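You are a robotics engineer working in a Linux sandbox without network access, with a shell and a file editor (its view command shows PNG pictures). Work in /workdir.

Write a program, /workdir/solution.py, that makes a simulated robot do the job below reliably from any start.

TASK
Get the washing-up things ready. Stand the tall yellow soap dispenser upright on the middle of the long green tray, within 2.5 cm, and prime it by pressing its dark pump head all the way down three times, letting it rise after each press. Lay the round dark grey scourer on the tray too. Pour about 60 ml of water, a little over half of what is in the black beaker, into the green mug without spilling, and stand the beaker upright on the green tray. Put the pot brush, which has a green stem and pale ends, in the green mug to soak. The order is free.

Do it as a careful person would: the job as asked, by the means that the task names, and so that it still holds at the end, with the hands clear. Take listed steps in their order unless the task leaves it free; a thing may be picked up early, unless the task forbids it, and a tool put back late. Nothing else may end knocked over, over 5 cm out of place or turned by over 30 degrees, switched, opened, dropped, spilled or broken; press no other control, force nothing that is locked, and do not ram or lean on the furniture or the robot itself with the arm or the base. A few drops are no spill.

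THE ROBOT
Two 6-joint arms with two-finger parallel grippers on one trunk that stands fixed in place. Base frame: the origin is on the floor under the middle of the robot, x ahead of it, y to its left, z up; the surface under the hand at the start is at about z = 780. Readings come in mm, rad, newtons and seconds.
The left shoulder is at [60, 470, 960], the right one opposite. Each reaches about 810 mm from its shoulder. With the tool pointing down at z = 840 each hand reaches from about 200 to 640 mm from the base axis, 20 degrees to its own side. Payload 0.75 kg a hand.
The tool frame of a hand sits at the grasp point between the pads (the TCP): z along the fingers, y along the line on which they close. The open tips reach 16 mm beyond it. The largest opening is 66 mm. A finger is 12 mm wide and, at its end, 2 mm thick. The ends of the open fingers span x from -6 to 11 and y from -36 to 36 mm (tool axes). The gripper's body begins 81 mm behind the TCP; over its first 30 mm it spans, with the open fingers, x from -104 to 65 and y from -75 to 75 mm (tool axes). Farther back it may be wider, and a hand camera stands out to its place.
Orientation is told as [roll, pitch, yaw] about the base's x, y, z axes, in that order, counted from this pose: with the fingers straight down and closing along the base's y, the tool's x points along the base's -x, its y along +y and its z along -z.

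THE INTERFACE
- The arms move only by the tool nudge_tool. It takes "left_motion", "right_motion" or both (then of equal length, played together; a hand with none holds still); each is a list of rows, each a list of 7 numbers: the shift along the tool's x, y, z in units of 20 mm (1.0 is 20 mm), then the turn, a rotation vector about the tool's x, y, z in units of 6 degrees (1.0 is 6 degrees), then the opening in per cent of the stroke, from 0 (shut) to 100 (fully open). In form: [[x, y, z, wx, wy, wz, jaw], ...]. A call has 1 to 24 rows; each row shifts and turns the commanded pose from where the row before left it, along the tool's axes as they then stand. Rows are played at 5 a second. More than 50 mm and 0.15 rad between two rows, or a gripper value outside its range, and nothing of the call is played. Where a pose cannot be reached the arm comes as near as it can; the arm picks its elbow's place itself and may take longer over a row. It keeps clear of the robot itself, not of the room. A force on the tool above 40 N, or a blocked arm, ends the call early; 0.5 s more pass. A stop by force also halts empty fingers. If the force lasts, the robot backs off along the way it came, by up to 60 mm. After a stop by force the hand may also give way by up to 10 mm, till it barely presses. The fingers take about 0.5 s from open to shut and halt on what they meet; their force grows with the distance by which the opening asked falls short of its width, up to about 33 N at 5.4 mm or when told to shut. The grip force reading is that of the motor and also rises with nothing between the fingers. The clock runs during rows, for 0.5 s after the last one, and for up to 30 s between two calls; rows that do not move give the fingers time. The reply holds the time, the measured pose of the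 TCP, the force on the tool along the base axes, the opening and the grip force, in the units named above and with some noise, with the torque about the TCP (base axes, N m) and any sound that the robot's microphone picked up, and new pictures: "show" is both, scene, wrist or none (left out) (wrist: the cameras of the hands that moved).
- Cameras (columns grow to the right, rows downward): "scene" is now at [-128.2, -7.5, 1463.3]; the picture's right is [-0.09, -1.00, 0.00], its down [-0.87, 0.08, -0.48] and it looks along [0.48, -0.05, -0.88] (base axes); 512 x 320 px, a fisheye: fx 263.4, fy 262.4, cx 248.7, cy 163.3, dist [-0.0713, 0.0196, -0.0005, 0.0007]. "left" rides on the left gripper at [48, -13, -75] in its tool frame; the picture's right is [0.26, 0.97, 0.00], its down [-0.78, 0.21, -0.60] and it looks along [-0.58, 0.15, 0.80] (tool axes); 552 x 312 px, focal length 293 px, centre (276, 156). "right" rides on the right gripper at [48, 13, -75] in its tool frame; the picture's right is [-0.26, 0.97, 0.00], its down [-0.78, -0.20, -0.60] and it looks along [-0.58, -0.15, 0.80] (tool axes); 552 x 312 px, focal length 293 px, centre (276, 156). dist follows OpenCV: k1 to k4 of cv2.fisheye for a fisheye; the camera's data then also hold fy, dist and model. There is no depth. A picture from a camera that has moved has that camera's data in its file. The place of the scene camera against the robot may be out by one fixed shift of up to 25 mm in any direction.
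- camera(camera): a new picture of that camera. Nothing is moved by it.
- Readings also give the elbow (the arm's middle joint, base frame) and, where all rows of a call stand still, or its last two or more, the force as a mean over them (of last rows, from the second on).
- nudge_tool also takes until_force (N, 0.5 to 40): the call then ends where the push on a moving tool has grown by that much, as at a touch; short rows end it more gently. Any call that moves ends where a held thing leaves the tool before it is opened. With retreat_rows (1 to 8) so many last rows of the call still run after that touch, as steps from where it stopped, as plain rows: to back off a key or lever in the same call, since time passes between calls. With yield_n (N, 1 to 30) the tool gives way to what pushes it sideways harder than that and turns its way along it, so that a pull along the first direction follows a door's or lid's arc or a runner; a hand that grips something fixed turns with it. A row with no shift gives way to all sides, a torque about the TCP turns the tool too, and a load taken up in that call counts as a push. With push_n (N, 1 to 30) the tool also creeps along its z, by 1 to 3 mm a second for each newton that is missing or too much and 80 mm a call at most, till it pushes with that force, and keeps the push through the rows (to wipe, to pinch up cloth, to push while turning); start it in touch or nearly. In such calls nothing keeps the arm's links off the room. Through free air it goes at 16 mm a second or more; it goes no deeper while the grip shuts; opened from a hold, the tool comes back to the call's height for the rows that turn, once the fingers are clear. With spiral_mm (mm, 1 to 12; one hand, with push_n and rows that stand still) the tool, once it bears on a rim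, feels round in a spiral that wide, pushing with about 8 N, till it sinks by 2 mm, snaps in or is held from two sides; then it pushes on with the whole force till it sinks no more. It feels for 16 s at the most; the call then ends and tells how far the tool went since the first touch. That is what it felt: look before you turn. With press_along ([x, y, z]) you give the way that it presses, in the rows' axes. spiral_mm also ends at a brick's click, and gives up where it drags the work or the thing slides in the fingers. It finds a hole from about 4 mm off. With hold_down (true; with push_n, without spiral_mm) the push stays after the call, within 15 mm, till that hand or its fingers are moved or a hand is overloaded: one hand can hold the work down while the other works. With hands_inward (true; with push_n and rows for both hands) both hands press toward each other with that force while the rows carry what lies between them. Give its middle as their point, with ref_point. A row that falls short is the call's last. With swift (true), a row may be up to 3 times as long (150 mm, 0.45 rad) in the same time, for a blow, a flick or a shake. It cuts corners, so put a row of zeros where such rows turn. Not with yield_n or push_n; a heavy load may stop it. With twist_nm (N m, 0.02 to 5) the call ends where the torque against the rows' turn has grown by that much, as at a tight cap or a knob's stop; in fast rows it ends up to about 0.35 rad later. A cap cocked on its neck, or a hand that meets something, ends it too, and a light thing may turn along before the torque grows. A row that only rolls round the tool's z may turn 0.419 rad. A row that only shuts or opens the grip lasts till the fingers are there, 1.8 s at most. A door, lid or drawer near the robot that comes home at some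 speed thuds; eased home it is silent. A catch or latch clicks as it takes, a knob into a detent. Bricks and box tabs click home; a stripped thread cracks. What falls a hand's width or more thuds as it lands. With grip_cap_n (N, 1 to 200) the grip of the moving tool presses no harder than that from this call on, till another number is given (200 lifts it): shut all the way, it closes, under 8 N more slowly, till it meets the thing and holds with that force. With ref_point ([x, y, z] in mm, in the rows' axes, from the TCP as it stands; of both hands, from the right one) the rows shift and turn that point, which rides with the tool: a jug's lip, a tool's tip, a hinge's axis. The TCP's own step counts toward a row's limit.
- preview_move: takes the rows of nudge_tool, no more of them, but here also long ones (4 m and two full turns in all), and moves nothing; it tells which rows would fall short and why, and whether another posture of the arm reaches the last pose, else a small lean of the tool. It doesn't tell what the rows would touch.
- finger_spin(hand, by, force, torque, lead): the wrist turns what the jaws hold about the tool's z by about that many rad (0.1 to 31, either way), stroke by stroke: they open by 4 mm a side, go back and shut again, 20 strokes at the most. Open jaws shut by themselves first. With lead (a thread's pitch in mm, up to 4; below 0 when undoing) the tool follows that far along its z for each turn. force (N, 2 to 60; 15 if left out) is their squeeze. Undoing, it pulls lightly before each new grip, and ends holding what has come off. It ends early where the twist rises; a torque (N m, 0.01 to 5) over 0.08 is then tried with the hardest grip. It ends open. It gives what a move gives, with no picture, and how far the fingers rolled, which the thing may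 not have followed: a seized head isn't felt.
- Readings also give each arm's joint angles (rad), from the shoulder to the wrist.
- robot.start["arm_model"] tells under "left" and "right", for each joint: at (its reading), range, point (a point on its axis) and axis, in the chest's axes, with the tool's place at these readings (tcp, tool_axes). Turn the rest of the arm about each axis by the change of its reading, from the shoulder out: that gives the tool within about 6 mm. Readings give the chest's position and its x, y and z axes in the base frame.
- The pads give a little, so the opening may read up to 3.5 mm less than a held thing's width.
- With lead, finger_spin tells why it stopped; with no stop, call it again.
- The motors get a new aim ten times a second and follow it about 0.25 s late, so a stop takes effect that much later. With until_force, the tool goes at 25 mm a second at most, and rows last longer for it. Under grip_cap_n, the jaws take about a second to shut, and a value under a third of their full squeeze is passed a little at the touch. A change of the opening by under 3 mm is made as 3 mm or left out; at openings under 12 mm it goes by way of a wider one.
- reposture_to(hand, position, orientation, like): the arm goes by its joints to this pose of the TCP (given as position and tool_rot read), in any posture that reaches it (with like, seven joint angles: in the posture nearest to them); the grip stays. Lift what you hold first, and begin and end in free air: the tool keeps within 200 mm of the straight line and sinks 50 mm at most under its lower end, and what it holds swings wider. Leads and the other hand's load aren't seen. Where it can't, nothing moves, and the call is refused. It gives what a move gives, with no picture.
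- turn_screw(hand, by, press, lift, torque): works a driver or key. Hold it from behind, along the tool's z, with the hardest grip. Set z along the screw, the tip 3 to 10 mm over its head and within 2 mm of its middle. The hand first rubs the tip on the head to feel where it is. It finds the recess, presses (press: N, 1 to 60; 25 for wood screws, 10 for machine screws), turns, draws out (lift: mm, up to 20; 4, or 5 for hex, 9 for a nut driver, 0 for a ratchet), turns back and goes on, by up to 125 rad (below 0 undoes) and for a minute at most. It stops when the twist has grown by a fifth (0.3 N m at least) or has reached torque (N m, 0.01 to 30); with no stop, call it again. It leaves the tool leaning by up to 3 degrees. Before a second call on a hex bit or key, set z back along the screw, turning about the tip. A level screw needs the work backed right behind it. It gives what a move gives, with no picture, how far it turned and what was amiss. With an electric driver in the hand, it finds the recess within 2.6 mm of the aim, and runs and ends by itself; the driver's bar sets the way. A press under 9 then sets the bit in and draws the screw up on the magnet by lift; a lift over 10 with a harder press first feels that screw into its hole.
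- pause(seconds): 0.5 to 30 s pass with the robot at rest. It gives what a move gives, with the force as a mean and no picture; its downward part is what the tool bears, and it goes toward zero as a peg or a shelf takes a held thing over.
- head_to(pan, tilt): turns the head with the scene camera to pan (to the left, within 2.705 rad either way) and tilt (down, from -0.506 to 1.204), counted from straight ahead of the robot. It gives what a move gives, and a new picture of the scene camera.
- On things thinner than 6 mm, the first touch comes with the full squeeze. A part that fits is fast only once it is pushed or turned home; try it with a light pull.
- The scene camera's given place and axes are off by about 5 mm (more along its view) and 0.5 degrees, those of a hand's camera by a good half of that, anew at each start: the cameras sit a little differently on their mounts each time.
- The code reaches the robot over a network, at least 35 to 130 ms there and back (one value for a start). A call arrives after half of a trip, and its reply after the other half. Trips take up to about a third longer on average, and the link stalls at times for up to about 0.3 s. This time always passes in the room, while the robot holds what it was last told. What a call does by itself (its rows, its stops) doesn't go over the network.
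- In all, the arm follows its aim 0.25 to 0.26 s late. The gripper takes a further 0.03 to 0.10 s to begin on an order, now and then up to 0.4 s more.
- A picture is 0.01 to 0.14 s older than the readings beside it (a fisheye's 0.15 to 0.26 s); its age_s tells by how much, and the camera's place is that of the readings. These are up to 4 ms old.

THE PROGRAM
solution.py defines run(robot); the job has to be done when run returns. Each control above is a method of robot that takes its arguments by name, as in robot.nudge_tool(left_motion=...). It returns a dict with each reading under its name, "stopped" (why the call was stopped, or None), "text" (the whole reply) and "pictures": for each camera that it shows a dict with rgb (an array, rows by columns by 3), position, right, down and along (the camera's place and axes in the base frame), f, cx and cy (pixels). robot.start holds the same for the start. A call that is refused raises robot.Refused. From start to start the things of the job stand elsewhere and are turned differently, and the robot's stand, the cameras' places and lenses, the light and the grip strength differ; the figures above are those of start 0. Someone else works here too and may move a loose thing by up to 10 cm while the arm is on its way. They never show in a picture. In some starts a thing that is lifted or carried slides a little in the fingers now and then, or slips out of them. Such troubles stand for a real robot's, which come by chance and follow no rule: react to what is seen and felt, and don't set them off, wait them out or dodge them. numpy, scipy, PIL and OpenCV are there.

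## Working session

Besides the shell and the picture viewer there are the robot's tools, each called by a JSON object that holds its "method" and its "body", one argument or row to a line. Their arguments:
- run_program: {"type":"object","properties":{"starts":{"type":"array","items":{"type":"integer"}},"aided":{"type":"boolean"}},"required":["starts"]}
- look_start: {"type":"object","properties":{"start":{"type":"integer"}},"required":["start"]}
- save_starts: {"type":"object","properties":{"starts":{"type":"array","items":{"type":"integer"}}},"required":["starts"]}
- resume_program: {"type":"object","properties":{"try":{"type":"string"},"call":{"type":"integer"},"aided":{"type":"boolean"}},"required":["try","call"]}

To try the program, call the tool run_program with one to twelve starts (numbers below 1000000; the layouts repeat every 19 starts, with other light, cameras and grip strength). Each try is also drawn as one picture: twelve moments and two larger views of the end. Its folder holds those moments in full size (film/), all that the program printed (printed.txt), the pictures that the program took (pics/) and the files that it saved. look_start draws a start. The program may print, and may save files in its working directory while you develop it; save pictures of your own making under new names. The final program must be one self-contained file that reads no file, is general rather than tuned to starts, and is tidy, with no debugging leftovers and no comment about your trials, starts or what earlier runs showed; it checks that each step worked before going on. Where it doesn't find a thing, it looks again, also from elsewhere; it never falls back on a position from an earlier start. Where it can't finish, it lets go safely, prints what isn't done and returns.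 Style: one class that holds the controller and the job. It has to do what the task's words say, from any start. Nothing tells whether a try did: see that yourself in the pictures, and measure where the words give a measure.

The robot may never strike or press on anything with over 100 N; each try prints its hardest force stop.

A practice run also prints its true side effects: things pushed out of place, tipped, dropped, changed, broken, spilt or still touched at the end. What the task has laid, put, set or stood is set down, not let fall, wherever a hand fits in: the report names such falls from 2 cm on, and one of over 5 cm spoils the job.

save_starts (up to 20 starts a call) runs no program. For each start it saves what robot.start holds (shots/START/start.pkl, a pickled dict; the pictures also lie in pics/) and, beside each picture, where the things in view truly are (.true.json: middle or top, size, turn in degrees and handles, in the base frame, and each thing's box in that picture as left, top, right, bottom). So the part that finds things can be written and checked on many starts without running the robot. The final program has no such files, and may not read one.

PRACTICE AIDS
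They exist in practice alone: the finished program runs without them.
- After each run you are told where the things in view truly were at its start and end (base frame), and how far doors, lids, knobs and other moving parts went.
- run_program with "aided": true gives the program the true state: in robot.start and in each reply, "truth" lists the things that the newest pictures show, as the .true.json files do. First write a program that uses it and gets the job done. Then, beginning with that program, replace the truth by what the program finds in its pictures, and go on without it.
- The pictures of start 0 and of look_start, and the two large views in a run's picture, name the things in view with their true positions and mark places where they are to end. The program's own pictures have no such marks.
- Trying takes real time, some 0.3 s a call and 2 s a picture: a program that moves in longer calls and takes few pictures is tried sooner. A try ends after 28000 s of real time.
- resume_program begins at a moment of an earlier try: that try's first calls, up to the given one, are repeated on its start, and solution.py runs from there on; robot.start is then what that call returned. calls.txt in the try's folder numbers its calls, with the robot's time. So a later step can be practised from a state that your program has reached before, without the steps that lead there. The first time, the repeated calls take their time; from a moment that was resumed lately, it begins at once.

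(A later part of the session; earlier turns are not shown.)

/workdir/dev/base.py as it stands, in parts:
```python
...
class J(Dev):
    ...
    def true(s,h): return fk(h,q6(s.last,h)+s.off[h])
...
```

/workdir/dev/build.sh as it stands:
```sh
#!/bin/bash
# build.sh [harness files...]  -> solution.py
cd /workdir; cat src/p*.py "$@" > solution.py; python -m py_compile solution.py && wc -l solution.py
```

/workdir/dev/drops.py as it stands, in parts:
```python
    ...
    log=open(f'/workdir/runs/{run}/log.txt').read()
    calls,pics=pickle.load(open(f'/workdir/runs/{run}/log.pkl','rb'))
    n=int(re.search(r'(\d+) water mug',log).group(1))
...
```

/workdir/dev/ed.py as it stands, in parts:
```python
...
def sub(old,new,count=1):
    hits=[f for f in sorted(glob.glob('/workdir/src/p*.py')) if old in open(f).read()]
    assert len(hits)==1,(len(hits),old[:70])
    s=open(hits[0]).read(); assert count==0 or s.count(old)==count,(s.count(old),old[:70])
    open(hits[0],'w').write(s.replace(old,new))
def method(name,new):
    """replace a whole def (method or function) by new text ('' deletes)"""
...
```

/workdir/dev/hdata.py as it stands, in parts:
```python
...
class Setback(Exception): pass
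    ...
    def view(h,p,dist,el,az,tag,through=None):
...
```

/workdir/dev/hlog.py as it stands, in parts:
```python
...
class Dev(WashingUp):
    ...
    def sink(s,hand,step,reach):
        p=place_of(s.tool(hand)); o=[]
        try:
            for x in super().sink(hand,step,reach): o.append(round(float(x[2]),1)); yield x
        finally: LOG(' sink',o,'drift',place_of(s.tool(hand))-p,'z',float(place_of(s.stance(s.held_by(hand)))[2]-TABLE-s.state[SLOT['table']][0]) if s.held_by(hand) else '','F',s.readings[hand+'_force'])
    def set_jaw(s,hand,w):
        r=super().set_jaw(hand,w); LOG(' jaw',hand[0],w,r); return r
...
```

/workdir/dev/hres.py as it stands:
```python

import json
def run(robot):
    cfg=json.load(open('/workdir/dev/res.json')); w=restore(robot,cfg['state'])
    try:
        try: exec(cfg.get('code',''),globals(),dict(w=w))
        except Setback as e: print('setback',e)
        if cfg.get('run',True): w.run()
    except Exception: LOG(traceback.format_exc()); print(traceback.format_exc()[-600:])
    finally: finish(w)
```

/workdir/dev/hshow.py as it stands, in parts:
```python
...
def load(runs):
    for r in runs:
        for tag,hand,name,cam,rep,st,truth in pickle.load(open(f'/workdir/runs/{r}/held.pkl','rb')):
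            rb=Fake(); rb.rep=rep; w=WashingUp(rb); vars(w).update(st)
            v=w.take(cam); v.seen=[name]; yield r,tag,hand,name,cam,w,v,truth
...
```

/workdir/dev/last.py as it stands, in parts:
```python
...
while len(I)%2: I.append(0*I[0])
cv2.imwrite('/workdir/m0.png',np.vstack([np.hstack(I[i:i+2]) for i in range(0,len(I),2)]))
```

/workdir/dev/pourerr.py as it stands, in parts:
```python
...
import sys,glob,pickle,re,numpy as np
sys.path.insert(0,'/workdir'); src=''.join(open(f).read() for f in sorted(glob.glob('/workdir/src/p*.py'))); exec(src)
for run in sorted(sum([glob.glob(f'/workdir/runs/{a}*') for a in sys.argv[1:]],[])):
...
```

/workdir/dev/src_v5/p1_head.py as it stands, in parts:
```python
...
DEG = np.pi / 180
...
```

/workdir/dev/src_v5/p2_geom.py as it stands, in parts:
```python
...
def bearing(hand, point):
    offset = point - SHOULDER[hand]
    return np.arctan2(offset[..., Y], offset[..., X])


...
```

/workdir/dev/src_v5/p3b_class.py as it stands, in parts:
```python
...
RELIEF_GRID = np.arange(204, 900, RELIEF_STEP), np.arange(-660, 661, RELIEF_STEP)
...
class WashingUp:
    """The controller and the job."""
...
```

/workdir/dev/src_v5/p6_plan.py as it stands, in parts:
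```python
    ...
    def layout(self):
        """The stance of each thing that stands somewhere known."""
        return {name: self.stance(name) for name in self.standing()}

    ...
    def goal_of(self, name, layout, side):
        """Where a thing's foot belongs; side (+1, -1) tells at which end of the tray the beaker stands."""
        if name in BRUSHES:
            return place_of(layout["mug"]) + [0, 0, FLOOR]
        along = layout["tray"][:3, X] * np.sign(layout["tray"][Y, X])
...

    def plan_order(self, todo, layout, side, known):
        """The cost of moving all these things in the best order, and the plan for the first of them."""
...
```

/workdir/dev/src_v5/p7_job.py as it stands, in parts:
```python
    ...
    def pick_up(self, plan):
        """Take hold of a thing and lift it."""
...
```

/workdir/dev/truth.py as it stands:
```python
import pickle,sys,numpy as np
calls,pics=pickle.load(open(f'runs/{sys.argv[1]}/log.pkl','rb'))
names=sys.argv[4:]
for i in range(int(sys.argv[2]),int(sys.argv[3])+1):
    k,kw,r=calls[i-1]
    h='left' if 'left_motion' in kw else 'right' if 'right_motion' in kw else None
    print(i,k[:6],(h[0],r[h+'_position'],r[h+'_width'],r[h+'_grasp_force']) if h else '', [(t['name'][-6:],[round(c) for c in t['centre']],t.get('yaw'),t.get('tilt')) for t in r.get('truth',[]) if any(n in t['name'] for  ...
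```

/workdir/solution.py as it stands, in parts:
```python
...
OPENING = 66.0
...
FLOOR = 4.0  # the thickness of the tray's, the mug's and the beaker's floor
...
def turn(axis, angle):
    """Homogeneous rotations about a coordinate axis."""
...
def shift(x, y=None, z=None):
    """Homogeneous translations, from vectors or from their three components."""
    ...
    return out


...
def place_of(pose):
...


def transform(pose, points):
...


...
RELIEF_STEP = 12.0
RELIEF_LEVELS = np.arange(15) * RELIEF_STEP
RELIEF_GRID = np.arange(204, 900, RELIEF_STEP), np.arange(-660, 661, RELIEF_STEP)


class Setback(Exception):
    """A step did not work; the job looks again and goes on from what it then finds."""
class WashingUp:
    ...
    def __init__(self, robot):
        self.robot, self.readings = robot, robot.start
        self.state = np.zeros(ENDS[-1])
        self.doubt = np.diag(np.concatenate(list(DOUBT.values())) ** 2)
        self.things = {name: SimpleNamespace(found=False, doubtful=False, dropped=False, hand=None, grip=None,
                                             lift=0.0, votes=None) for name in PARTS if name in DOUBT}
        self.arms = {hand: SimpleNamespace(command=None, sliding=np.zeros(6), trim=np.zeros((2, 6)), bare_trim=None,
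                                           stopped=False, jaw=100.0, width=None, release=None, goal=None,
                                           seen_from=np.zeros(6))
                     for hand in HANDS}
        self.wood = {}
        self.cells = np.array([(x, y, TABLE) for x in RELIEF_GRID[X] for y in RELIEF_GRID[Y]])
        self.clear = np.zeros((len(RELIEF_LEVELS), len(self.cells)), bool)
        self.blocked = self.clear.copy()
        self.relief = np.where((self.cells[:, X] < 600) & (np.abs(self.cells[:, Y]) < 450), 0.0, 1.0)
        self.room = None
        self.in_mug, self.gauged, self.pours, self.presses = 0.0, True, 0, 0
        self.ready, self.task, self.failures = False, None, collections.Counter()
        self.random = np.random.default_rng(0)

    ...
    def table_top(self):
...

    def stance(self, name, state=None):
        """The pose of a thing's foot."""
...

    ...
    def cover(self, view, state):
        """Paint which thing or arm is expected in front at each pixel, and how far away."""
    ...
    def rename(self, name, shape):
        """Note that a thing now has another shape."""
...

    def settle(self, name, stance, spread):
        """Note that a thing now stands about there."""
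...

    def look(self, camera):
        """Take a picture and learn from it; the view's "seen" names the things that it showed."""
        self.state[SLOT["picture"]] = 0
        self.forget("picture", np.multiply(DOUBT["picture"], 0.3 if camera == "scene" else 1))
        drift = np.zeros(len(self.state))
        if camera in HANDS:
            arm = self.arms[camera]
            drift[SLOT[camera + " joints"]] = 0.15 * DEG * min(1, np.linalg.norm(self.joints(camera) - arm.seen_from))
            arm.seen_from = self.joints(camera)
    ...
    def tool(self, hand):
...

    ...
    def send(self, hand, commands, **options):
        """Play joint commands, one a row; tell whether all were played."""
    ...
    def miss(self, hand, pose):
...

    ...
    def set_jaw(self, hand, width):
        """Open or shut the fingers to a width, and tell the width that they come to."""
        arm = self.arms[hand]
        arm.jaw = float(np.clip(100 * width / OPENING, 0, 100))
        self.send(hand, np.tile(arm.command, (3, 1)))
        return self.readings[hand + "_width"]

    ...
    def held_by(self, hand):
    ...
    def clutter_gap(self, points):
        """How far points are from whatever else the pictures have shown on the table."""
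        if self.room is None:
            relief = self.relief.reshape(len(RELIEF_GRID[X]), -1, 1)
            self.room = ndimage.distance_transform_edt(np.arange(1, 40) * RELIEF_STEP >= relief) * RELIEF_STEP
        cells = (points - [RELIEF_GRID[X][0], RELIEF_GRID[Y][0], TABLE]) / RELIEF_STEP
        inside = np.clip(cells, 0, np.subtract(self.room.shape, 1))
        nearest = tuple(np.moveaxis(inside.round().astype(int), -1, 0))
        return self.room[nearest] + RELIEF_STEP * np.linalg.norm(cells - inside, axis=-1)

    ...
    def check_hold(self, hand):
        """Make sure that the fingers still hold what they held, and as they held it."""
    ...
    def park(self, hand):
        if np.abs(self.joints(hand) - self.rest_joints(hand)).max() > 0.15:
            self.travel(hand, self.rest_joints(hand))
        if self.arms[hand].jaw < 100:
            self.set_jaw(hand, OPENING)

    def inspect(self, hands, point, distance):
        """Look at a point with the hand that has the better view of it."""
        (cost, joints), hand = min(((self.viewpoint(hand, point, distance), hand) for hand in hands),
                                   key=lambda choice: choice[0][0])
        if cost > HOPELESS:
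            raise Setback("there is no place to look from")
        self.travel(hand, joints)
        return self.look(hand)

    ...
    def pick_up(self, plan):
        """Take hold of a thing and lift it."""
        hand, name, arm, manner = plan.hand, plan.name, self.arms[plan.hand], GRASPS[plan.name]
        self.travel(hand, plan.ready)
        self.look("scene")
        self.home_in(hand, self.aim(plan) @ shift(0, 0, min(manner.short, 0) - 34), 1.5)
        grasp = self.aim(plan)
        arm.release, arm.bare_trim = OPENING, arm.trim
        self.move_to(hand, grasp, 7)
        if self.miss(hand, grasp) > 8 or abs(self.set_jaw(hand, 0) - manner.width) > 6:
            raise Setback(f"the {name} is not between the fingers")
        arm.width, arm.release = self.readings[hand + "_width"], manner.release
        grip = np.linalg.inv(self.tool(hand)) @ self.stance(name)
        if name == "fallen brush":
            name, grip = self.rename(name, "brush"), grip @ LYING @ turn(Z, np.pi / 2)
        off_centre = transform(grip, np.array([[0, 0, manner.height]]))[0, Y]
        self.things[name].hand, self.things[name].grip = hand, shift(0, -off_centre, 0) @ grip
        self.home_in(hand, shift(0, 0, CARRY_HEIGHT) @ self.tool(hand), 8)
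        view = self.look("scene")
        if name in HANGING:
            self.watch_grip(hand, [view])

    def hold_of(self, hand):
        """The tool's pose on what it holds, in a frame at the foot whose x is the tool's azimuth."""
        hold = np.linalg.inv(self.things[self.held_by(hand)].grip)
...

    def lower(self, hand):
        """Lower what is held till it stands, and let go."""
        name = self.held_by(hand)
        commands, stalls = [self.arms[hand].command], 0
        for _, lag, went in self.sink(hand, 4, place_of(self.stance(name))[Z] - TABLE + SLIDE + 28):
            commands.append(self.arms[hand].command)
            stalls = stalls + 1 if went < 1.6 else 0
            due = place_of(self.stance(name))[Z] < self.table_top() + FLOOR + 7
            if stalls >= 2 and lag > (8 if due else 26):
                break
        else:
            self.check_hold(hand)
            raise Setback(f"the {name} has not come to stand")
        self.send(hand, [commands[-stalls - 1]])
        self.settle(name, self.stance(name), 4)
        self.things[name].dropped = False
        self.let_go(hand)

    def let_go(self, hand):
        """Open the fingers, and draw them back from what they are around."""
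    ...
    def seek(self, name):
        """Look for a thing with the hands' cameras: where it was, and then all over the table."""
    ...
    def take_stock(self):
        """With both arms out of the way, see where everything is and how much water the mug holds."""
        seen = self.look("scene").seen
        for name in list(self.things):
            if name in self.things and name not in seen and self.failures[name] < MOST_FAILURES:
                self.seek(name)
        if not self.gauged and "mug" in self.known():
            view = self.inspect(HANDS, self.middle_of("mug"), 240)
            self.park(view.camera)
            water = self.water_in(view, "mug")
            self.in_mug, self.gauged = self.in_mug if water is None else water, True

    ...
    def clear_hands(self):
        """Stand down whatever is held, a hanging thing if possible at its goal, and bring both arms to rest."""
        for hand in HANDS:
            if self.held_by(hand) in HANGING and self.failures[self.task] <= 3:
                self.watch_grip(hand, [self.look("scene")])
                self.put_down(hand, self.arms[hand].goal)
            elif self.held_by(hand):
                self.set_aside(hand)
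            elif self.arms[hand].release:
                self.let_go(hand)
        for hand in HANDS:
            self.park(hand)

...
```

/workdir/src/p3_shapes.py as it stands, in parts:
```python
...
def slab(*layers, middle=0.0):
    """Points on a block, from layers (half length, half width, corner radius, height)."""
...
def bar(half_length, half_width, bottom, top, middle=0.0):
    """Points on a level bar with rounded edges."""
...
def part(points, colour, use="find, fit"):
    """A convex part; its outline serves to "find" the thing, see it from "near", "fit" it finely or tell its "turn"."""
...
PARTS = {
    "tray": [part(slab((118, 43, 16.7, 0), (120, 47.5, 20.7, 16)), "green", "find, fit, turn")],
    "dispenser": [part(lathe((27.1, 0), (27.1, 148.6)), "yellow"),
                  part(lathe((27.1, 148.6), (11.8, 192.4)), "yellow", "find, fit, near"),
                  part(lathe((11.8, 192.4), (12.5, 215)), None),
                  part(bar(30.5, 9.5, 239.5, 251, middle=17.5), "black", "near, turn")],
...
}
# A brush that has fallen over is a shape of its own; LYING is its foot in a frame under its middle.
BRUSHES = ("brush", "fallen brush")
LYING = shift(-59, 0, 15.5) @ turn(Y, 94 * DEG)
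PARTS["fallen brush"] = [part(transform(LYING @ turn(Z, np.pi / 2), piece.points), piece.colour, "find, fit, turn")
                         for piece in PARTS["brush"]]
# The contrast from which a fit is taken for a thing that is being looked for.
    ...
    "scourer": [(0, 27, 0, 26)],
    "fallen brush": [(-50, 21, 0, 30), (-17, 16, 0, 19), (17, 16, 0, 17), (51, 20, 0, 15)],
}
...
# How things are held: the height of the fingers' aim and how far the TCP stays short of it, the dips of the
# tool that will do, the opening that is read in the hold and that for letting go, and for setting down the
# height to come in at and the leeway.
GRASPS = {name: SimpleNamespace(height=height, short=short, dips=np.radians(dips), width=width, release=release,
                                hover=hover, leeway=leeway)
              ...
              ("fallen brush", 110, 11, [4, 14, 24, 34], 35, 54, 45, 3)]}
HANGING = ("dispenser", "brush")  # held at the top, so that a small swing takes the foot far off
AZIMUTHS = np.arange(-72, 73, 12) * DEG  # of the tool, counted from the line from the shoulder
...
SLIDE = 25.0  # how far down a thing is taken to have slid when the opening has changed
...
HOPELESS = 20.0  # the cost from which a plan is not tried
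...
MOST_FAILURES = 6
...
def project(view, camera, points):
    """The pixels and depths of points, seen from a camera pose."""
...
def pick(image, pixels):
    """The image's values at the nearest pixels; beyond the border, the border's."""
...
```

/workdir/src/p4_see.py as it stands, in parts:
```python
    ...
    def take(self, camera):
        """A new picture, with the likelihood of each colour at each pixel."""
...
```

```bash
cd /workdir; cat > dev/relief.py <<'E'
import sys,glob,pickle,re,numpy as np,cv2
exec(''.join(open(f).read() for f in sorted(glob.glob('/workdir/src/p*.py'))))
ims=[]
for run in sys.argv[1:]:
    f=sorted(glob.glob(f'/workdir/runs/{run}/st/*pick_up.pkl'),key=lambda p:int(p.split('/')[-1].split('_')[0]))[1]
    d=pickle.load(open(f,'rb')); calls,_=pickle.load(open(f'/workdir/runs/{run}/log.pkl','rb'))
    R=d['relief'].reshape(len(RELIEF_GRID[0]),-1); im=cv2.applyColorMap(np.uint8(np.clip(R*1.4,0,255)),cv2.COLORMAP_VIRIDIS)
    im=cv2.resize(im[::-1,::-1],None,fx=4,fy=4,interpolation=cv2.INTER_NEAREST); seen={}
    for k,kw,r in calls:
        for t in r.get('truth',[]): seen.setdefault(t['name'],t)
    for n,t in seen.items():
        if 'size' not in t: continue
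        c=np.array(t['centre'][:2]); a=t.get('yaw',0)*DEG; s=np.array(t['size'][:2])/2
        P=np.array([c+np.array([[np.cos(a),-np.sin(a)],[np.sin(a),np.cos(a)]])@(s*[i,j]) for i,j in[(1,1),(1,-1),(-1,-1),(-1,1)]])
        U=np.column_stack([(RELIEF_GRID[1][-1]-P[:,1])/12*4+2,(RELIEF_GRID[0][-1]-P[:,0])/12*4+2]).astype(np.int32)
        cv2.polylines(im,[U],True,(0,0,255) if 'jug' in n else (255,255,255),1)
    cv2.putText(im,run,(150,225),0,.4,(255,255,255)); ims.append(im)
while len(ims)%3: ims.append(ims[0]*0)
cv2.imwrite('/workdir/m0.png',np.vstack([np.hstack(ims[i:i+3]) for i in range(0,len(ims),3)]))
E
python dev/relief.py 055_start32 055_start40 055_start35 055_start37 055_start36 055_start41; python - <<'E'
import glob,json,collections
J=collections.defaultdict(set)
for s in range(0,59):
    for f in glob.glob(f'/workdir/shots/{s}/**/*.true.json',recursive=True):
        d=json.load(open(f)); d=d if isinstance(d,list) else d.get('things',d)
        for t in d:
            if t['name'] in('water jug','rice measure'): J[t['name']].add(tuple(t['centre'][:2]))
print(dict(J))
E
ls runs/055_start40/ov | head -12 | tr '\n' ' '
```

```text
{'water jug': {(350.0, 460.0), (350.0, 309.0), (400.0, 460.0), (350.0, 459.0), (400.0, 510.0), (350.0, 510.0), (350.0, 410.0), (350.0, 310.0), (400.0, 410.0), (350.0, 409.0), (400.0, 409.0)}, 'rice measure': {(540.0, 520.0), (540.0, 470.0), (540.0, 570.0)}}
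004_scene.jpg 008_left.jpg 011_right.jpg 013_scene.jpg 015_right.jpg 017_right.jpg 019_scene.jpg 020_right.jpg 023_right.jpg 027_scene.jpg 030_scene.jpg 047_scene.jpg 
```

View /workdir/m0.png

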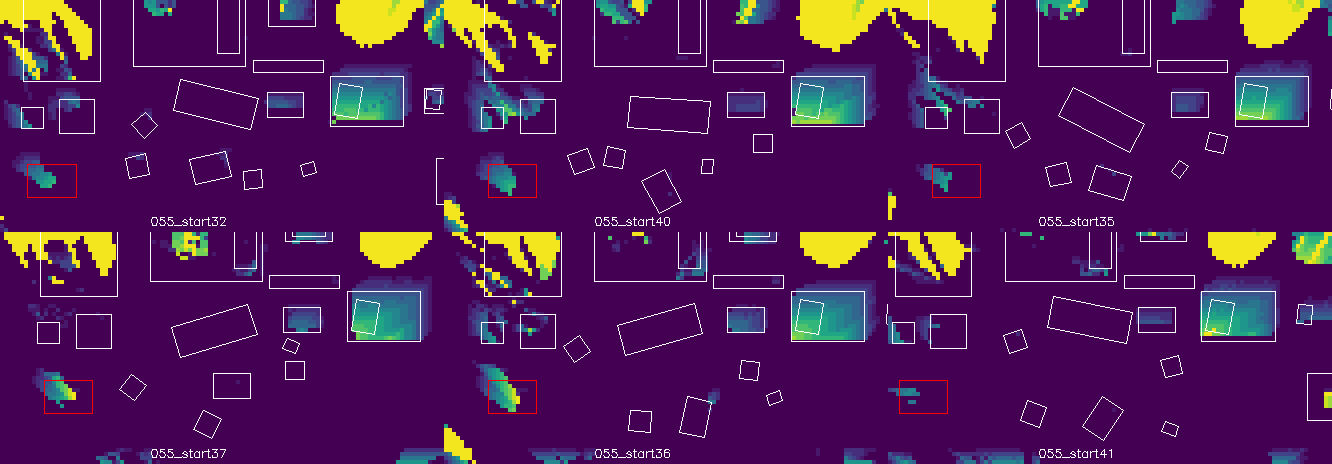

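```bash
cd /workdir; cat > /tmp/jug.py <<'E'
import sys,glob,pickle,numpy as np,cv2
exec(''.join(open(f).read() for f in sorted(glob.glob('/workdir/src/p*.py'))))
rows=[]
for run in ['055_start32','055_start40','055_start41','055_start35']:
    calls,pics=pickle.load(open(f'/workdir/runs/{run}/log.pkl','rb'))
    J=[t for k,kw,r in calls for t in r.get('truth',[]) if t['name']=='water jug'][0]; c=np.array(J['centre'])
    row=[]
    for n,cam,rep,read,state,doubt,things in [p for p in pics if p[1]=='scene'][1:2]+[p for p in pics if p[1]=='left'][:1]:
        class R:
            start=read
            def camera(s,camera): return rep
        w=WashingUp(R()); w.state=state; w.things={a:SimpleNamespace(**b) for a,b in things.items()}
        v=w.take(cam); u,d=project(v,v.eye,c[None]); u=u[0]; h=130*v.focal[0]/d[0]
        M=np.array([[h/80,0,u[0]-h],[0,h/80,u[1]-h]]); crop=lambda im: cv2.warpAffine(im,M,(160,160),flags=cv2.WARP_INVERSE_MAP|cv2.INTER_LINEAR)
        g=lambda a: np.uint8(np.clip(np.dstack([a]*3)*255,0,255))
        row+=[crop(np.uint8(v.rgb[...,::-1])),crop(g(v.colours['wood'])),crop(g(0.5+3*(v.shades[...,0]-w.wood[cam][0])))]
    rows.append(np.hstack(row))
cv2.imwrite('/workdir/m0.png',np.vstack(rows))
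E
export OMP_NUM_THREADS=1 OPENBLAS_NUM_THREADS=1; python /tmp/jug.py
```

```text
(no output)
```

View /workdir/m0.png

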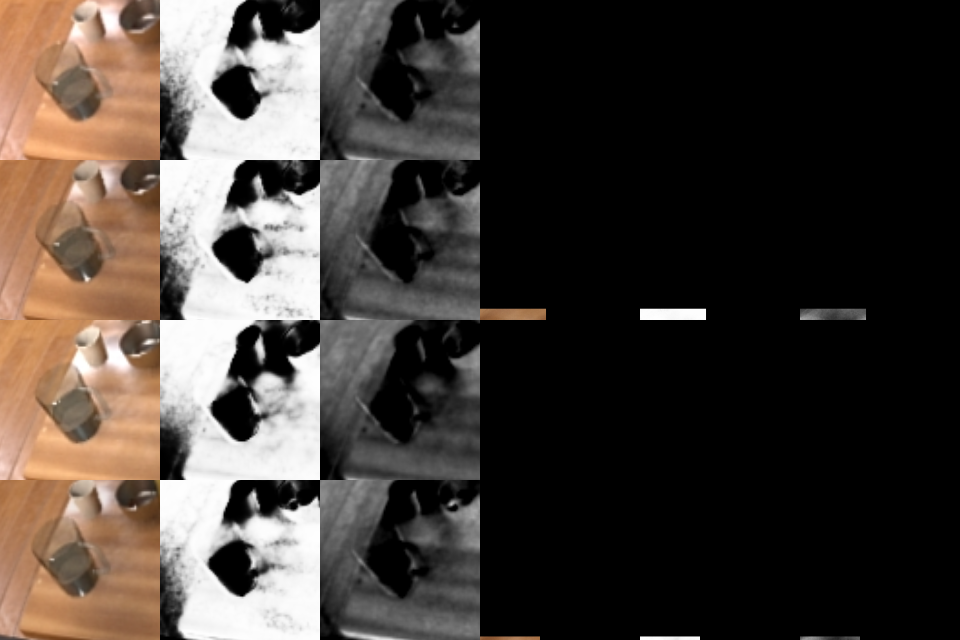

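```bash
cd /workdir; cat > /tmp/jug.py <<'E'
import sys,glob,pickle,numpy as np,cv2
exec(''.join(open(f).read() for f in sorted(glob.glob('/workdir/src/p*.py'))))
ims=[]
for run in sorted(glob.glob('/workdir/runs/055_*')+glob.glob('/workdir/runs/054_*')):
    calls,pics=pickle.load(open(f'{run}/log.pkl','rb'))
    n,cam,rep,read,state,doubt,things=[p for p in pics if p[1]=='scene'][1]
    class R:
        start=read
        def camera(s,camera): return rep
    w=WashingUp(R()); w.state=state; w.things={a:SimpleNamespace(**b) for a,b in things.items()}
    v=w.take(cam)
    grey=np.uint8((cv2.blur(v.colours['grey'],(9,9))>0.6)&(v.owner<0))
    under=pick(grey,project(v,v.eye,w.cells+[0,0,35])[0]).reshape(len(RELIEF_GRID[0]),-1)
    near=ndimage.distance_transform_edt(under==0)*12
    im=np.uint8(np.dstack([(near<60)*90+under*160]*3)); im=cv2.resize(im[::-1,::-1],None,fx=3,fy=3,interpolation=cv2.INTER_NEAREST); seen={}
    for k,kw,r in calls:
        for t in r.get('truth',[]): seen.setdefault(t['name'],t)
    for n,t in seen.items():
        if 'size' not in t: continue
        c=np.array(t['centre'][:2]); a=t.get('yaw',0)*DEG; s=np.array(t['size'][:2])/2
        P=np.array([c+np.array([[np.cos(a),-np.sin(a)],[np.sin(a),np.cos(a)]])@(s*[i,j]) for i,j in[(1,1),(1,-1),(-1,-1),(-1,1)]])
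        U=np.column_stack([(RELIEF_GRID[1][-1]-P[:,1])/4+1,(RELIEF_GRID[0][-1]-P[:,0])/4+1]).astype(np.int32)
        cv2.polylines(im,[U],True,(0,0,255) if 'jug' in n else (0,200,0),1)
    cv2.putText(im,run[-11:],(150,168),0,.35,(255,255,0)); ims.append(im)
while len(ims)%4: ims.append(ims[0]*0)
cv2.imwrite('/workdir/m0.png',np.vstack([np.hstack(ims[i:i+4]) for i in range(0,len(ims),4)]))
E
export OMP_NUM_THREADS=1 OPENBLAS_NUM_THREADS=1; python /tmp/jug.py
```

```text
(no output)
```

View /workdir/m0.png

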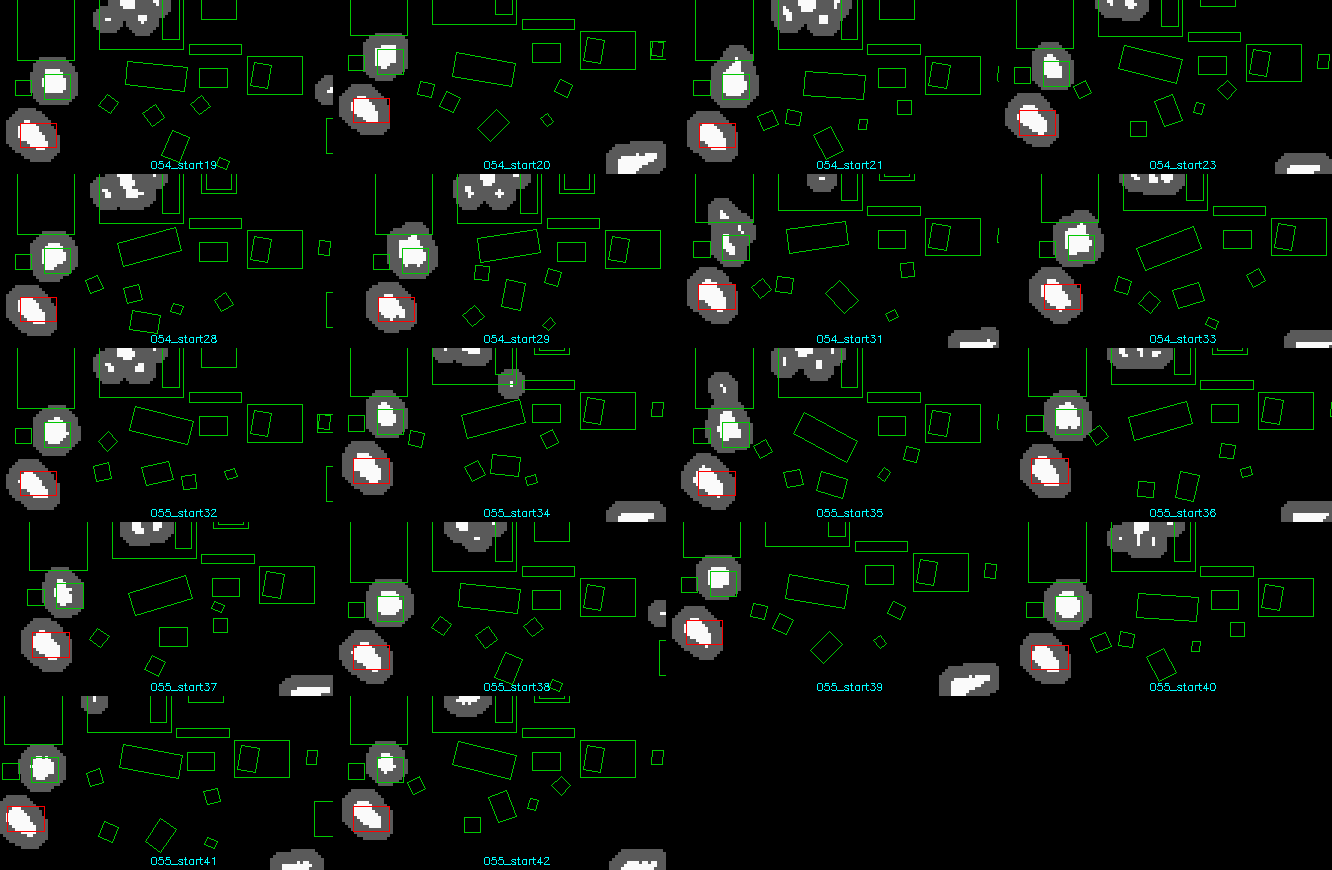

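```bash
cd /workdir; awk '$1>=143 && $1<=200' runs/055_start41/log.txt | cut -c1-200 | grep -v "look"; python dev/truth.py 055_start41 149 156 brush | cut -c1-150
```

```text
143  glide r 1 at [ 295. -194.  938.] miss [0.2 0.4 0.9] q [ 43.  -6. 125.  18.  41. -43.] w 66.0
146  glide r 2 at [ 296. -187.  920.] miss [-1.3 -0.5  0.2] q [ 43.  -4. 126.  19.  37. -43.] w 66.0
148  glide r 4 at [ 302. -170.  876.] miss [-0.7 -1.4 -1.8] q [ 45.   5. 126.  24.  30. -47.] w 66.0
149  jaw r 0 12.0
150   TRUE brush in hand [ 5. 17. -7.] tilt 24.0 w 12.8 z 28.0
150  glide r 3 at [ 302. -169.  911.] miss [-0.4 -1.   0. ] q [ 45.   0. 123.  20.  36. -43.] w 12.8
152   grip brush ['scene'] CHANGED foot [11.8 40.6 -2.8] [  0.  -23.2   0. ] centre err [ -2.  -19.3   6. ] -> [ 3.4 -1.  -1.5] true tilt 24 est 23
152 PUT_DOWN right
152 SETBACK in put_down the right hand cannot get to its goal
152 SETBACK in bring the right hand cannot get to its goal
153   TRUE brush in hand [ -5.6 -18.3   8.5] tilt 0.8 w None z 29.0
154   grip brush ['scene'] centre err [ 3.7 -0.9 -1.5] -> [ 3.7 -0.9 -1.5] true tilt 24 est 23
154 PUT_DOWN right
154 SETBACK in put_down the right hand cannot get to its goal
156   grip brush ['scene'] centre err [ 4.  -1.8 -2.5] -> [ 4.  -1.8 -2.5] true tilt 24 est 23
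156 PUT_DOWN right
156 SETBACK in put_down the right hand cannot get to its goal
158   grip brush ['scene'] centre err [ 4.2 -1.8 -2.5] -> [ 4.2 -1.8 -2.5] true tilt 24 est 23
158 PUT_DOWN right
158 SETBACK in put_down the right hand cannot get to its goal
158 SET_ASIDE right
158 PUT_DOWN right
160  glide r 1 at [ 358. -150.  927.] miss [-0.8  0.3 -1.6] q [47. 18. 91.  0. 70. 47.] w 12.8
160 CONFIRM right
162  glide l 1 at [ 162.  102. 1221.] miss [-2.1  2.6 -0.1] q [ 76.   7.  49.  -2. 111.  12.] w 66.0
164  glide l 1 at [ 290.  471. 1180.] miss [-0.3  1.2  0.2] q [  0. -20.  87.   1. 111.   1.] w 66.0
166   grip brush ['scene', 'left'] centre err [ 5.5 -2.2 -2. ] -> [ 5.5 -2.2 -2. ] true tilt 1 est 0
167  glide r 2 at [ 360. -148.  911.] miss [ 0.9  2.  -0.5] q [47. 20. 92. -0. 67. 47.] w 12.8
167 LOWER right
177  sink [5.2, 3.3, 4.3, 3.6, 4.4, 3.4, 4.3, 0.9, 0.6, 0.0] drift [  4.2   2.6 -30.1] z -3.1 F [7.4, 6.0, 19.3]
178 LET_GO right
179  jaw r 36 35.6
180  glide r 6 at [ 361. -150.  945.] miss [ 1.4 -1.7 -1.8] q [47. 17. 89. -1. 72. 47.] w 35.6
181  glide r 1 at [ 291. -470. 1179.] miss [ 0.7 -0.2 -1.2] q [ -1. -20.  87.   1. 112.  -1.] w 35.6
182  jaw r 66.0 65.6
182 TAKE_STOCK
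183 BRING brush right cost 1.0 dip 38
183 EXAMINE right mug
184  glide r 1 at [ 288.  -82. 1027.] miss [ 0.9 -0.3 -0.9] q [ 59.  17.  74.   1.  87. -16.] w 65.6
185 EXAMINE right brush
186  glide r 1 at [ 295. -210. 1000.] miss [-0.3  1.   3.9] q [ 47.  -2. 104.   1.  75. -16.] w 65.6
187 PICK_UP brush right cost 0.9 dip 80
188  glide r 1 at [ 344. -146.  941.] miss [ 0.2 -0.1  0.4] q [52. 12. 98. -8. 63. 52.] w 65.6
191  glide r 2 at [ 346. -146.  919.] miss [-1.6 -0.5 -2.5] q [52. 14. 99. -8. 60. 53.] w 65.6
192  glide r 1 at [ 348. -147.  920.] miss [ 0.8 -1.3 -1.3] q [51. 14. 99. -8. 61. 53.] w 65.6
194  glide r 4 at [ 354. -144.  877.] miss [-0.7  1.3  0.9] q [ 51.  19. 101.  -9.  54.  53.] w 65.6
195   TRUE brush loose [1. 3. 0.] tilt 1.0 w None z 0.0
195  jaw r 0 12.4
196  glide r 3 at [ 355. -145.  911.] miss [-0.3 -0.1  0.1] q [51. 16. 98. -9. 59. 53.] w 12.4
198   grip brush ['scene'] centre err [ 1.8 -1.9 -1. ] -> [ 1.8 -1.9 -1. ] true tilt 1 est 0
198 PUT_DOWN right
200  glide r 2 at [ 340.   19. 1005.] miss [-5.2 -0.1 -5.2] q [61. 39. 41. -4. 91. 24.] w 12.4
200 CONFIRM right
149 nudge_ ('r', [306.2, -170.4, 877.2], 12.0, 23.0) [(' brush', [304, -179, 840], -108.0, 2)]
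150 nudge_ ('r', [305.5, -171.2, 912.2], 12.8, 23.1) [(' brush', [309, -164, 867], -106.0, 24)]
151 camera  [(' brush', [309, -164, 868], -106.0, 24)]
152 camera  [(' brush', [309, -164, 868], -106.0, 24)]
153 camera  [(' brush', [309, -164, 868], -106.0, 24)]
154 camera  [(' brush', [309, -164, 868], -106.0, 24)]
155 camera  [(' brush', [309, -163, 868], -107.0, 24)]
156 camera  [(' brush', [309, -163, 869], -107.0, 24)]
```

```bash
cd /workdir; cat > /tmp/e.py <<'E'
exec(open('/workdir/dev/ed.py').read())
# fallen brush: one shape between the two ways of lying
sub('''# A brush that has fallen over is a shape of its own; LYING is its foot in a frame under its middle.''',
'''# A brush that has fallen over is a shape of its own, between lying flat and on edge; LYING is its foot in a
# frame under its middle.''')
sub('''LYING = shift(-59, 0, 15.5) @ turn(Y, 94 * DEG)
PARTS["fallen brush"] = [part(transform(LYING @ turn(Z, np.pi / 2), piece.points), piece.colour, "find, fit, turn")
                         for piece in PARTS["brush"]]''',
'''LYING = shift(-59, 0, 17.5) @ turn(Y, 92 * DEG)
PARTS["fallen brush"] = [part(transform(LYING, slab((15, 15, 3, 0), (17, 17, 3, 7), (17, 17, 3, 17))), "pale", "find, fit, turn"),
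                         part(transform(LYING, PARTS["brush"][1].points), "stem", "find, fit, turn"),
                         part(transform(LYING, bar(11, 11, 103, 118)), "pale", "turn")]''')
sub('''[(-50, 21, 0, 30), (-17, 16, 0, 19), (17, 16, 0, 17), (51, 20, 0, 15)]''','''[(-50, 21, 0, 38), (-17, 16, 0, 25), (17, 16, 0, 25), (51, 20, 0, 36)]''')
sub('''tool that will do, the opening that is read in the hold and that for letting go, and for setting down the
# height to come in at and the leeway.''','''tool that will do, the least and the most that the opening reads in the hold, and for setting down the height
# to come in at and the leeway.''')
s=open('/workdir/src/p3_shapes.py').read(); a=s.index('GRASPS = {'); b=s.index('HANGING = ')
s=s[:a]+'''GRASPS = {name: SimpleNamespace(height=height, short=short, dips=np.radians(dips), widths=widths, hover=hover, leeway=leeway)
          for name, height, short, dips, widths, hover, leeway in [
              ("dispenser", 199, -2, [3, 9, 15, 21], (16, 28), 58, 6),
              ("beaker", 39, 7, [26, 33, 40, 47, 54], (49, 60), 45, 4),
              ("brush", 110, -12, [38, 52, 66, 80], (9, 21), 45, 3),
              ("scourer", 16, 8, [32, 40, 48, 58, 70, 82], (47, 59), 45, 3),
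              ("fallen brush", 110, 9, [14, 24, 34, 44], (9, 41), 45, 3)]}
RELEASE = {"dispenser": 44, "beaker": 14, "brush": 22, "scourer": 9}  # by how much the fingers open to let go
'''+s[b:]
open('/workdir/src/p3_shapes.py','w').write(s)
sub('''        if self.miss(hand, grasp) > 8 or abs(self.set_jaw(hand, 0) - manner.width) > 6:
            raise Setback(f"the {name} is not between the fingers")
        arm.width, arm.release = self.readings[hand + "_width"], manner.release
        grip = np.linalg.inv(self.tool(hand)) @ self.stance(name)
        if name == "fallen brush":
            name, grip = self.rename(name, "brush"), grip @ LYING @ turn(Z, np.pi / 2)
''','''        if self.miss(hand, grasp) > 8 or not manner.widths[0] < self.set_jaw(hand, 0) < manner.widths[1]:
            raise Setback(f"the {name} is not between the fingers")
        arm.width, grip = self.readings[hand + "_width"], np.linalg.inv(self.tool(hand)) @ self.stance(name)
        if name == "fallen brush":
            lay_flat = arm.width > np.mean(manner.widths)
            name, grip = self.rename(name, "brush"), grip @ LYING @ turn(Z, np.pi / 2 * lay_flat)
        arm.release = arm.width + RELEASE[name]
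''')
sub('''        arm.jaw = float(np.clip(100 * width / OPENING, 0, 100))
''','''        arm.jaw = 100 * float(width) / OPENING if width < OPENING - 3.5 else 100.0
''')
sub('''        if self.arms[hand].jaw < 100:
            self.set_jaw(hand, OPENING)''','''        if self.arms[hand].jaw < 100:
            self.set_jaw(hand, OPENING)''')
method('lower','''    def lower(self, hand):
        """Lower what is held till it stands, and let go."""
        name, arm = self.held_by(hand), self.arms[hand]
        commands, stalls, height = [arm.command], 0, place_of(self.stance(name))[Z] - self.table_top()
        foot = height
        for sunk, lag, went in self.sink(hand, 4, height + SLIDE + 28):
            commands.append(arm.command)
            stalls, foot = stalls + 1 if went < 1.6 else 0, height - sunk
            if (stalls >= 2 or foot < -5) and lag > (8 if foot < FLOOR + 7 else 26):
                self.send(hand, [commands[-max(stalls, 2) - 1]])
                break
        else:
            self.check_hold(hand)
            if foot > FLOOR:
                raise Setback(f"the {name} has not come to stand")
        self.settle(name, self.stance(name), 4)
        self.things[name].dropped = False
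        self.let_go(hand)
''')
sub('''            if cost > HOPELESS:
                raise Setback(f"the {hand} hand cannot get to its goal")''','''            if cost > HOPELESS:
                self.arms[hand].goal = None
                raise Setback(f"the {hand} hand cannot get to its goal")''')
sub('''if self.held_by(hand) in HANGING and self.failures[self.task] <= 3:''','''if self.held_by(hand) in HANGING and self.arms[hand].goal and self.failures[self.task] <= 3:''')
# glass
sub('''    def look(self, camera):''','''    def mark_glass(self, view):
        """Give a wide berth to grey patches: they are all that shows of a glass of water or of polished steel."""
        self.cover(view, self.state)
        grey = (cv2.blur(view.colours["grey"], (11, 11)) > 0.65) & (view.owner < 0)
        under = pick(grey, project(view, view.eye, self.cells + [0, 0, 35])[0]).reshape(len(RELIEF_GRID[X]), -1)
        apart = ndimage.distance_transform_edt(~under).ravel() * RELIEF_STEP
        self.glass, self.room = GLASS[1] * (apart < GLASS[0]) * under.any(), None

    def look(self, camera):''')
sub("relief = self.relief.reshape(len(RELIEF_GRID[X]), -1, 1)","relief = np.maximum(self.relief, self.glass).reshape(len(RELIEF_GRID[X]), -1, 1)")
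sub('''        self.room = None
        self.in_mug''','''        self.glass, self.room = 0.0, None
        self.in_mug''')
sub('''np.arange(-660, 661, RELIEF_STEP)
''','''np.arange(-660, 661, RELIEF_STEP)
GLASS = 55.0, 135.0  # how far round a grey patch, and how high, clear glass may reach
''')
sub('''        seen = self.look("scene").seen
        for name in list(self.things):
            if name in self.things and name not in seen and self.failures[name] < MOST_FAILURES:
                self.seek(name)
''','''        view = self.look("scene")
        for name in list(self.things):
            if name in self.things and name not in view.seen and self.failures[name] < MOST_FAILURES:
                self.seek(name)
        self.mark_glass(view)
''')
E
python /tmp/e.py; dev/build.sh dev/hlog.py; grep -n "release" solution.py | head -20; cat dev/ptest.py | head -40
```

```text
1750 solution.py
427:                                           stopped=False, jaw=100.0, width=None, release=None, goal=None,
1339:        arm.release, arm.bare_trim = OPENING, arm.trim
1347:        arm.release = arm.width + RELEASE[name]
1410:        self.set_jaw(hand, arm.release)
1411:        arm.release, arm.trim = None, arm.bare_trim
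1584:            elif self.arms[hand].release:
1608:                elif self.arms[hand].release:
from cfit import *
from multiprocessing import Pool
def world(s,T=None):
    st=pickle.load(open(f'/workdir/shots/{s}/start.pkl','rb'))
    if T is None:
        T={}
        for c in('scene','left','right'): T.update(truth_of(json.load(open(f'/workdir/shots/{s}/pics/000_{c}.true.json'))['things']))
    r=Fake(st); r.reply=st; w=WashingUp(r); seed(w,T); w.hunt=lambda *a:(0,0,None); w.vote_on_turn=lambda *a:0
    for c in('scene','left','right'): w.look(c)
    w.state[:]=0; seed(w,T); w.readings=dict(st)
    for h in HANDS: w.readings[h+'_joint angles']=np.insert(w.rest_joints(h),2,0)
    w.must_pour=lambda: True
    return w
def one(s):
    w=world(s); t=time.time(); todo=frozenset(['dispenser','beaker','brush','scourer']); L=w.layout()
    K={sd:{} for sd in(1,-1)}; C={sd:w.plan_order(todo,L,sd,K[sd])[0] for sd in(1,-1)}; sd=min(C,key=C.get); o=f'{s} {C[1]:.0f}/{C[-1]:.0f} {time.time()-t:.0f}s'
    while todo:
        p=K[sd][todo][1]; g=p.grasp; o+=f' | {p.name[:3]} {p.hand[0]} {p.cost:.1f} d{np.arcsin(-g[2,2])/DEG:.0f} a{(np.arctan2(g[1,2],g[0,2])-bearing(p.hand,g[:3,3]))/DEG:.0f}'
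        if p.cost>max(RELAY_COST):
            c,f,spot=w.plan_relay(p.name,w.goal_of(p.name,L,sd),L,p.pour); o+=f' RELAY {c:.1f} {f.hand[0]} {f.cost:.1f} {spot[:2]}'
        L={**L,p.name:shift(w.goal_of(p.name,L,sd))}; todo=todo-{p.name}
    p=w.plan_press(L); return o+f' | press {p.hand[0]} {p.cost:.1f} d{np.arcsin(-p.touch[2,2])/DEG:.0f}'
if __name__=='__main__':
    print([round(brim_tilt(v)/DEG,1) for v in (112,81,52)])
    for o in Pool(2).map(one,range(19)): print(o)
```

```bash
cd /workdir; cat > /tmp/e.py <<'E'
exec(open('/workdir/dev/ed.py').read())
s=open('/workdir/src/p3_shapes.py').read(); a=s.index('GRASPS = {'); b=s.index('HANGING = ')
s=s[:a]+'''GRASPS = {name: SimpleNamespace(height=height, short=short, dips=np.radians(dips), widths=widths, release=release,
                                hover=hover, leeway=leeway)
          for name, height, short, dips, widths, release, hover, leeway in [
              ("dispenser", 199, -2, [3, 9, 15, 21], (16, 28), 44, 58, 6),
              ("beaker", 39, 7, [26, 33, 40, 47, 54], (49, 60), 14, 45, 4),
              ("brush", 110, -12, [38, 52, 66, 80], (9, 21), 22, 45, 3),
              ("scourer", 16, 8, [32, 40, 48, 58, 70, 82], (47, 59), 9, 45, 3),
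              ("fallen brush", 110, 9, [14, 24, 34, 44], (9, 41), 19, 45, 3)]}
'''+s[b:]
open('/workdir/src/p3_shapes.py','w').write(s)
sub('''tool that will do, the least and the most that the opening reads in the hold, and for setting down the height
# to come in at and the leeway.''','''tool that will do, the least and the most that the opening reads in the hold, how much it widens to let go,
# and for setting down the height to come in at and the leeway.''')
sub('''        arm.release = arm.width + RELEASE[name]
''','')
sub('''        arm.width, grip = self.readings[hand + "_width"], np.linalg.inv(self.tool(hand)) @ self.stance(name)
''','''        arm.width = self.readings[hand + "_width"]
        arm.release, grip = arm.width + manner.release, np.linalg.inv(self.tool(hand)) @ self.stance(name)
''')
E
python /tmp/e.py; dev/build.sh dev/hlog.py; cat > dev/gltest.py <<'E'
import sys,glob,pickle,numpy as np,cv2
from multiprocessing import Pool
exec(''.join(open(f).read() for f in sorted(glob.glob('/workdir/src/p*.py'))))
def one(run):
    calls,pics=pickle.load(open(f'{run}/log.pkl','rb'))
    n,cam,rep,read,state,doubt,things=[p for p in pics if p[1]=='scene'][1]
    class R:
        start=read
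        def camera(s,camera): return rep
    w=WashingUp(R()); f=sorted(glob.glob(f'{run}/st/*pick_up.pkl'),key=lambda p:int(p.split('/')[-1].split('_')[0]))[0]
    vars(w).update(pickle.load(open(f,'rb'))); w.readings=read; v=w.take(cam); out=run[-11:]
    for glass in (0,1):
        if glass: w.mark_glass(v)
        todo=frozenset(['dispenser','beaker','brush','scourer']); L=w.layout(); o=''
        K={sd:{} for sd in(1,-1)}; C={sd:w.plan_order(todo,L,sd,K[sd])[0] for sd in(1,-1)}; sd=min(C,key=C.get)
        while todo:
            p=K[sd][todo][1]; g=p.grasp; o+=f' | {p.name[:3]} {p.hand[0]} {p.cost:.1f} d{np.arcsin(-g[2,2])/DEG:.0f} a{(np.arctan2(g[1,2],g[0,2])-bearing(p.hand,g[:3,3]))/DEG:.0f}'
            L={**L,p.name:shift(w.goal_of(p.name,L,sd))}; todo=todo-{p.name}
        if not glass or o!=first: out+=('\n   glass   ' if glass else '')+o
        first=o
    return out
if __name__=='__main__':
    for o in Pool(2).map(one,sorted(glob.glob('/workdir/runs/055_*')+glob.glob('/workdir/runs/054_*'))): print(o)
E
export OMP_NUM_THREADS=1 OPENBLAS_NUM_THREADS=1; python dev/gltest.py
```

```text
1750 solution.py
054_start19 | sco r 0.3 d58 a36 | dis l 0.1 d3 a-24 | bea l 0.6 d33 a-48 | bru r 0.0 d80 a12
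054_start20 | dis l 0.0 d3 a-12 | bea l 0.6 d33 a-48 | bru r 0.0 d66 a1 | sco r 0.7 d32 a48
054_start21 | sco r 0.2 d70 a24 | dis l 0.1 d3 a-24 | bea l 0.3 d47 a-48 | bru r 0.1 d66 a-48
   glass    | sco r 0.2 d70 a24 | dis l 0.1 d3 a-24 | bea l 0.9 d54 a-60 | bru r 0.1 d66 a-48
054_start23 | dis l 0.0 d3 a24 | bea l 1.5 d26 a-48 | bru r 0.2 d52 a-55 | sco r 1.2 d32 a36
054_start28 | sco r 1.2 d32 a61 | dis l 0.1 d3 a-24 | bea l 0.5 d47 a-48 | bru r 0.0 d66 a16
054_start29 | sco r 0.3 d58 a36 | dis l 0.9 d3 a-36 | bea l 1.0 d33 a-48 | bru r 0.3 d80 a85
   glass    | sco r 0.3 d58 a36 | dis l 0.9 d3 a-36 | bea l 1.0 d33 a-60 | bru r 0.3 d80 a85
054_start31 | sco r 3.0 d40 a60 | dis l 0.0 d3 a24 | bea l 0.9 d40 a-48 | bru r 0.3 d66 a79
054_start33 | sco r 0.5 d32 a48 | bea r 1.4 d40 a-48 | bru r 0.0 d80 a15 | dis l 0.1 d3 a36
055_start32 | sco r 0.4 d70 a0 | bea l 0.6 d47 a48 | dis l 0.0 d3 a-12 | bru r 0.3 d38 a73
055_start34 | sco r 0.6 d48 a36 | dis l 0.0 d3 a24 | bea l 0.6 d33 a-48 | bru r 0.2 d66 a58
055_start35 | sco r 0.2 d70 a12 | dis l 0.0 d9 a12 | bea l 0.3 d26 a-61 | bru r 0.3 d66 a-74
   glass    | sco r 0.2 d70 a12 | dis l 0.0 d9 a12 | bea l 0.5 d33 a-60 | bru r 0.3 d66 a-74
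055_start36 | dis l 0.0 d3 a-12 | bea l 1.9 d26 a-48 | bru r 0.3 d80 a88 | sco r 0.7 d32 a48
055_start37 | bea l 1.0 d40 a36 | bru r 0.1 d66 a37 | sco r 0.5 d32 a48 | dis l 0.0 d3 a24
055_start38 | sco r 0.3 d58 a36 | dis l 0.0 d3 a-12 | bea l 0.6 d33 a-48 | bru r 0.0 d80 a10
055_start39 | dis l 0.0 d3 a-12 | bea l 0.6 d26 a-48 | bru r 0.0 d66 a-1 | sco r 0.6 d32 a48
   glass    | dis l 0.0 d3 a-12 | bea l 0.6 d33 a-48 | bru r 0.0 d66 a-1 | sco r 0.6 d32 a48
055_start40 | sco r 0.2 d70 a24 | dis l 0.1 d3 a-24 | bea l 0.3 d47 a-48 | bru r 0.1 d66 a-47
   glass    | sco r 0.2 d70 a24 | dis l 0.1 d3 a-24 | bea l 0.9 d54 a-60 | bru r 0.1 d66 a-47
055_start41 | bea l 0.4 d47 a48 | bru r 0.0 d66 a22 | sco r 0.8 d32 a-48 | dis l 0.1 d3 a-24
055_start42 | dis l 0.0 d3 a-24 | bea l 1.6 d26 a-48 | bru r 0.2 d52 a-57 | sco r 1.1 d32 a36
```

```bash
cd /workdir; cat > dev/res.json <<'E'
{"state":"/workdir/runs/055_start32/st/204_take_stock.pkl","code":"","run":true}
E
dev/build.sh dev/hlog.py dev/hres.py
```

```text
1760 solution.py
```

{"method": "resume_program", "body": {
  "try": "055_start32",
  "call": 204,
  "aided": true
}}

```text
start 32: the program ran to its end; ended at 439 s after 88 calls; force stops 0; side effects: none; picture: runs/061_start32/film.png
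truly, at the start (base frame, mm): soap dispenser middle [518.0, 232.0, 887.0], turned -137.0 degrees; sponge tray middle [581.0, 19.0, 788.0], turned -104.0 degrees; soap pump middle [506.0, 245.0, 1024.0], slid to -0.0 (shut 0.0, open 14.0); steel scourer middle [355.0, -93.0, 793.0], turned -85.0 degrees; beaker middle [395.0, 254.0, 823.0], turned -168.0 degrees; tea mug middle [390.0, 34.0, 828.0], turned 103.0 degrees; pot brush middle [387.0, -260.0, 839.0], turned 106.0 degrees; small pot middle [350.0, -750.0, 818.0], turned -90.0 degrees
truly, at the end (base frame, mm): soap dispenser middle [574.0, 21.0, 891.0], turned -151.0 degrees; sponge tray middle [582.0, 20.0, 788.0], turned -104.0 degrees; soap pump middle [565.0, 36.0, 1028.0], slid to -0.0 (shut 0.0, open 14.0); steel scourer middle [567.0, -49.0, 797.0], turned -97.0 degrees; beaker middle [601.0, 96.0, 827.0], turned -158.0 degrees; tea mug middle [390.0, 34.0, 828.0], turned 103.0 degrees; pot brush middle [394.0, 20.0, 843.0], turned 80.0 degrees; water jug middle [350.0, 510.0, 845.0], turned -90.0 degrees
truly, parts that move: soap pump slides from 0 (shut) to 14 (open) mm: -0 at the start, -0 to 14 on the way, -0 at the end; rice cooker lid turns from 0 (shut) to 100 (open) degrees: -0 at the start, -0 to -0 on the way, -0 at the end; cartridge lock lever slides from 0 (shut) to 28 (open) mm: 27.7 at the start, 27.7 to 27.7 on the way, 27.7 at the end; table stove knob turns from 0 (shut) to 150 (open) degrees: 0 at the start, 0 to 0 on the way, 0 at the end; cartridge cover turns from 0 (shut) to 115 (open) degrees: -0 at the start, -0 to -0 on the way, -0 at the end; sesame mill crank turns from 0 (shut) to 360 (open) degrees: -0 at the start, -0 to -0 on the way, -0 at the end
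All is done.
bruR calls 88 t 439 cpu 8
```

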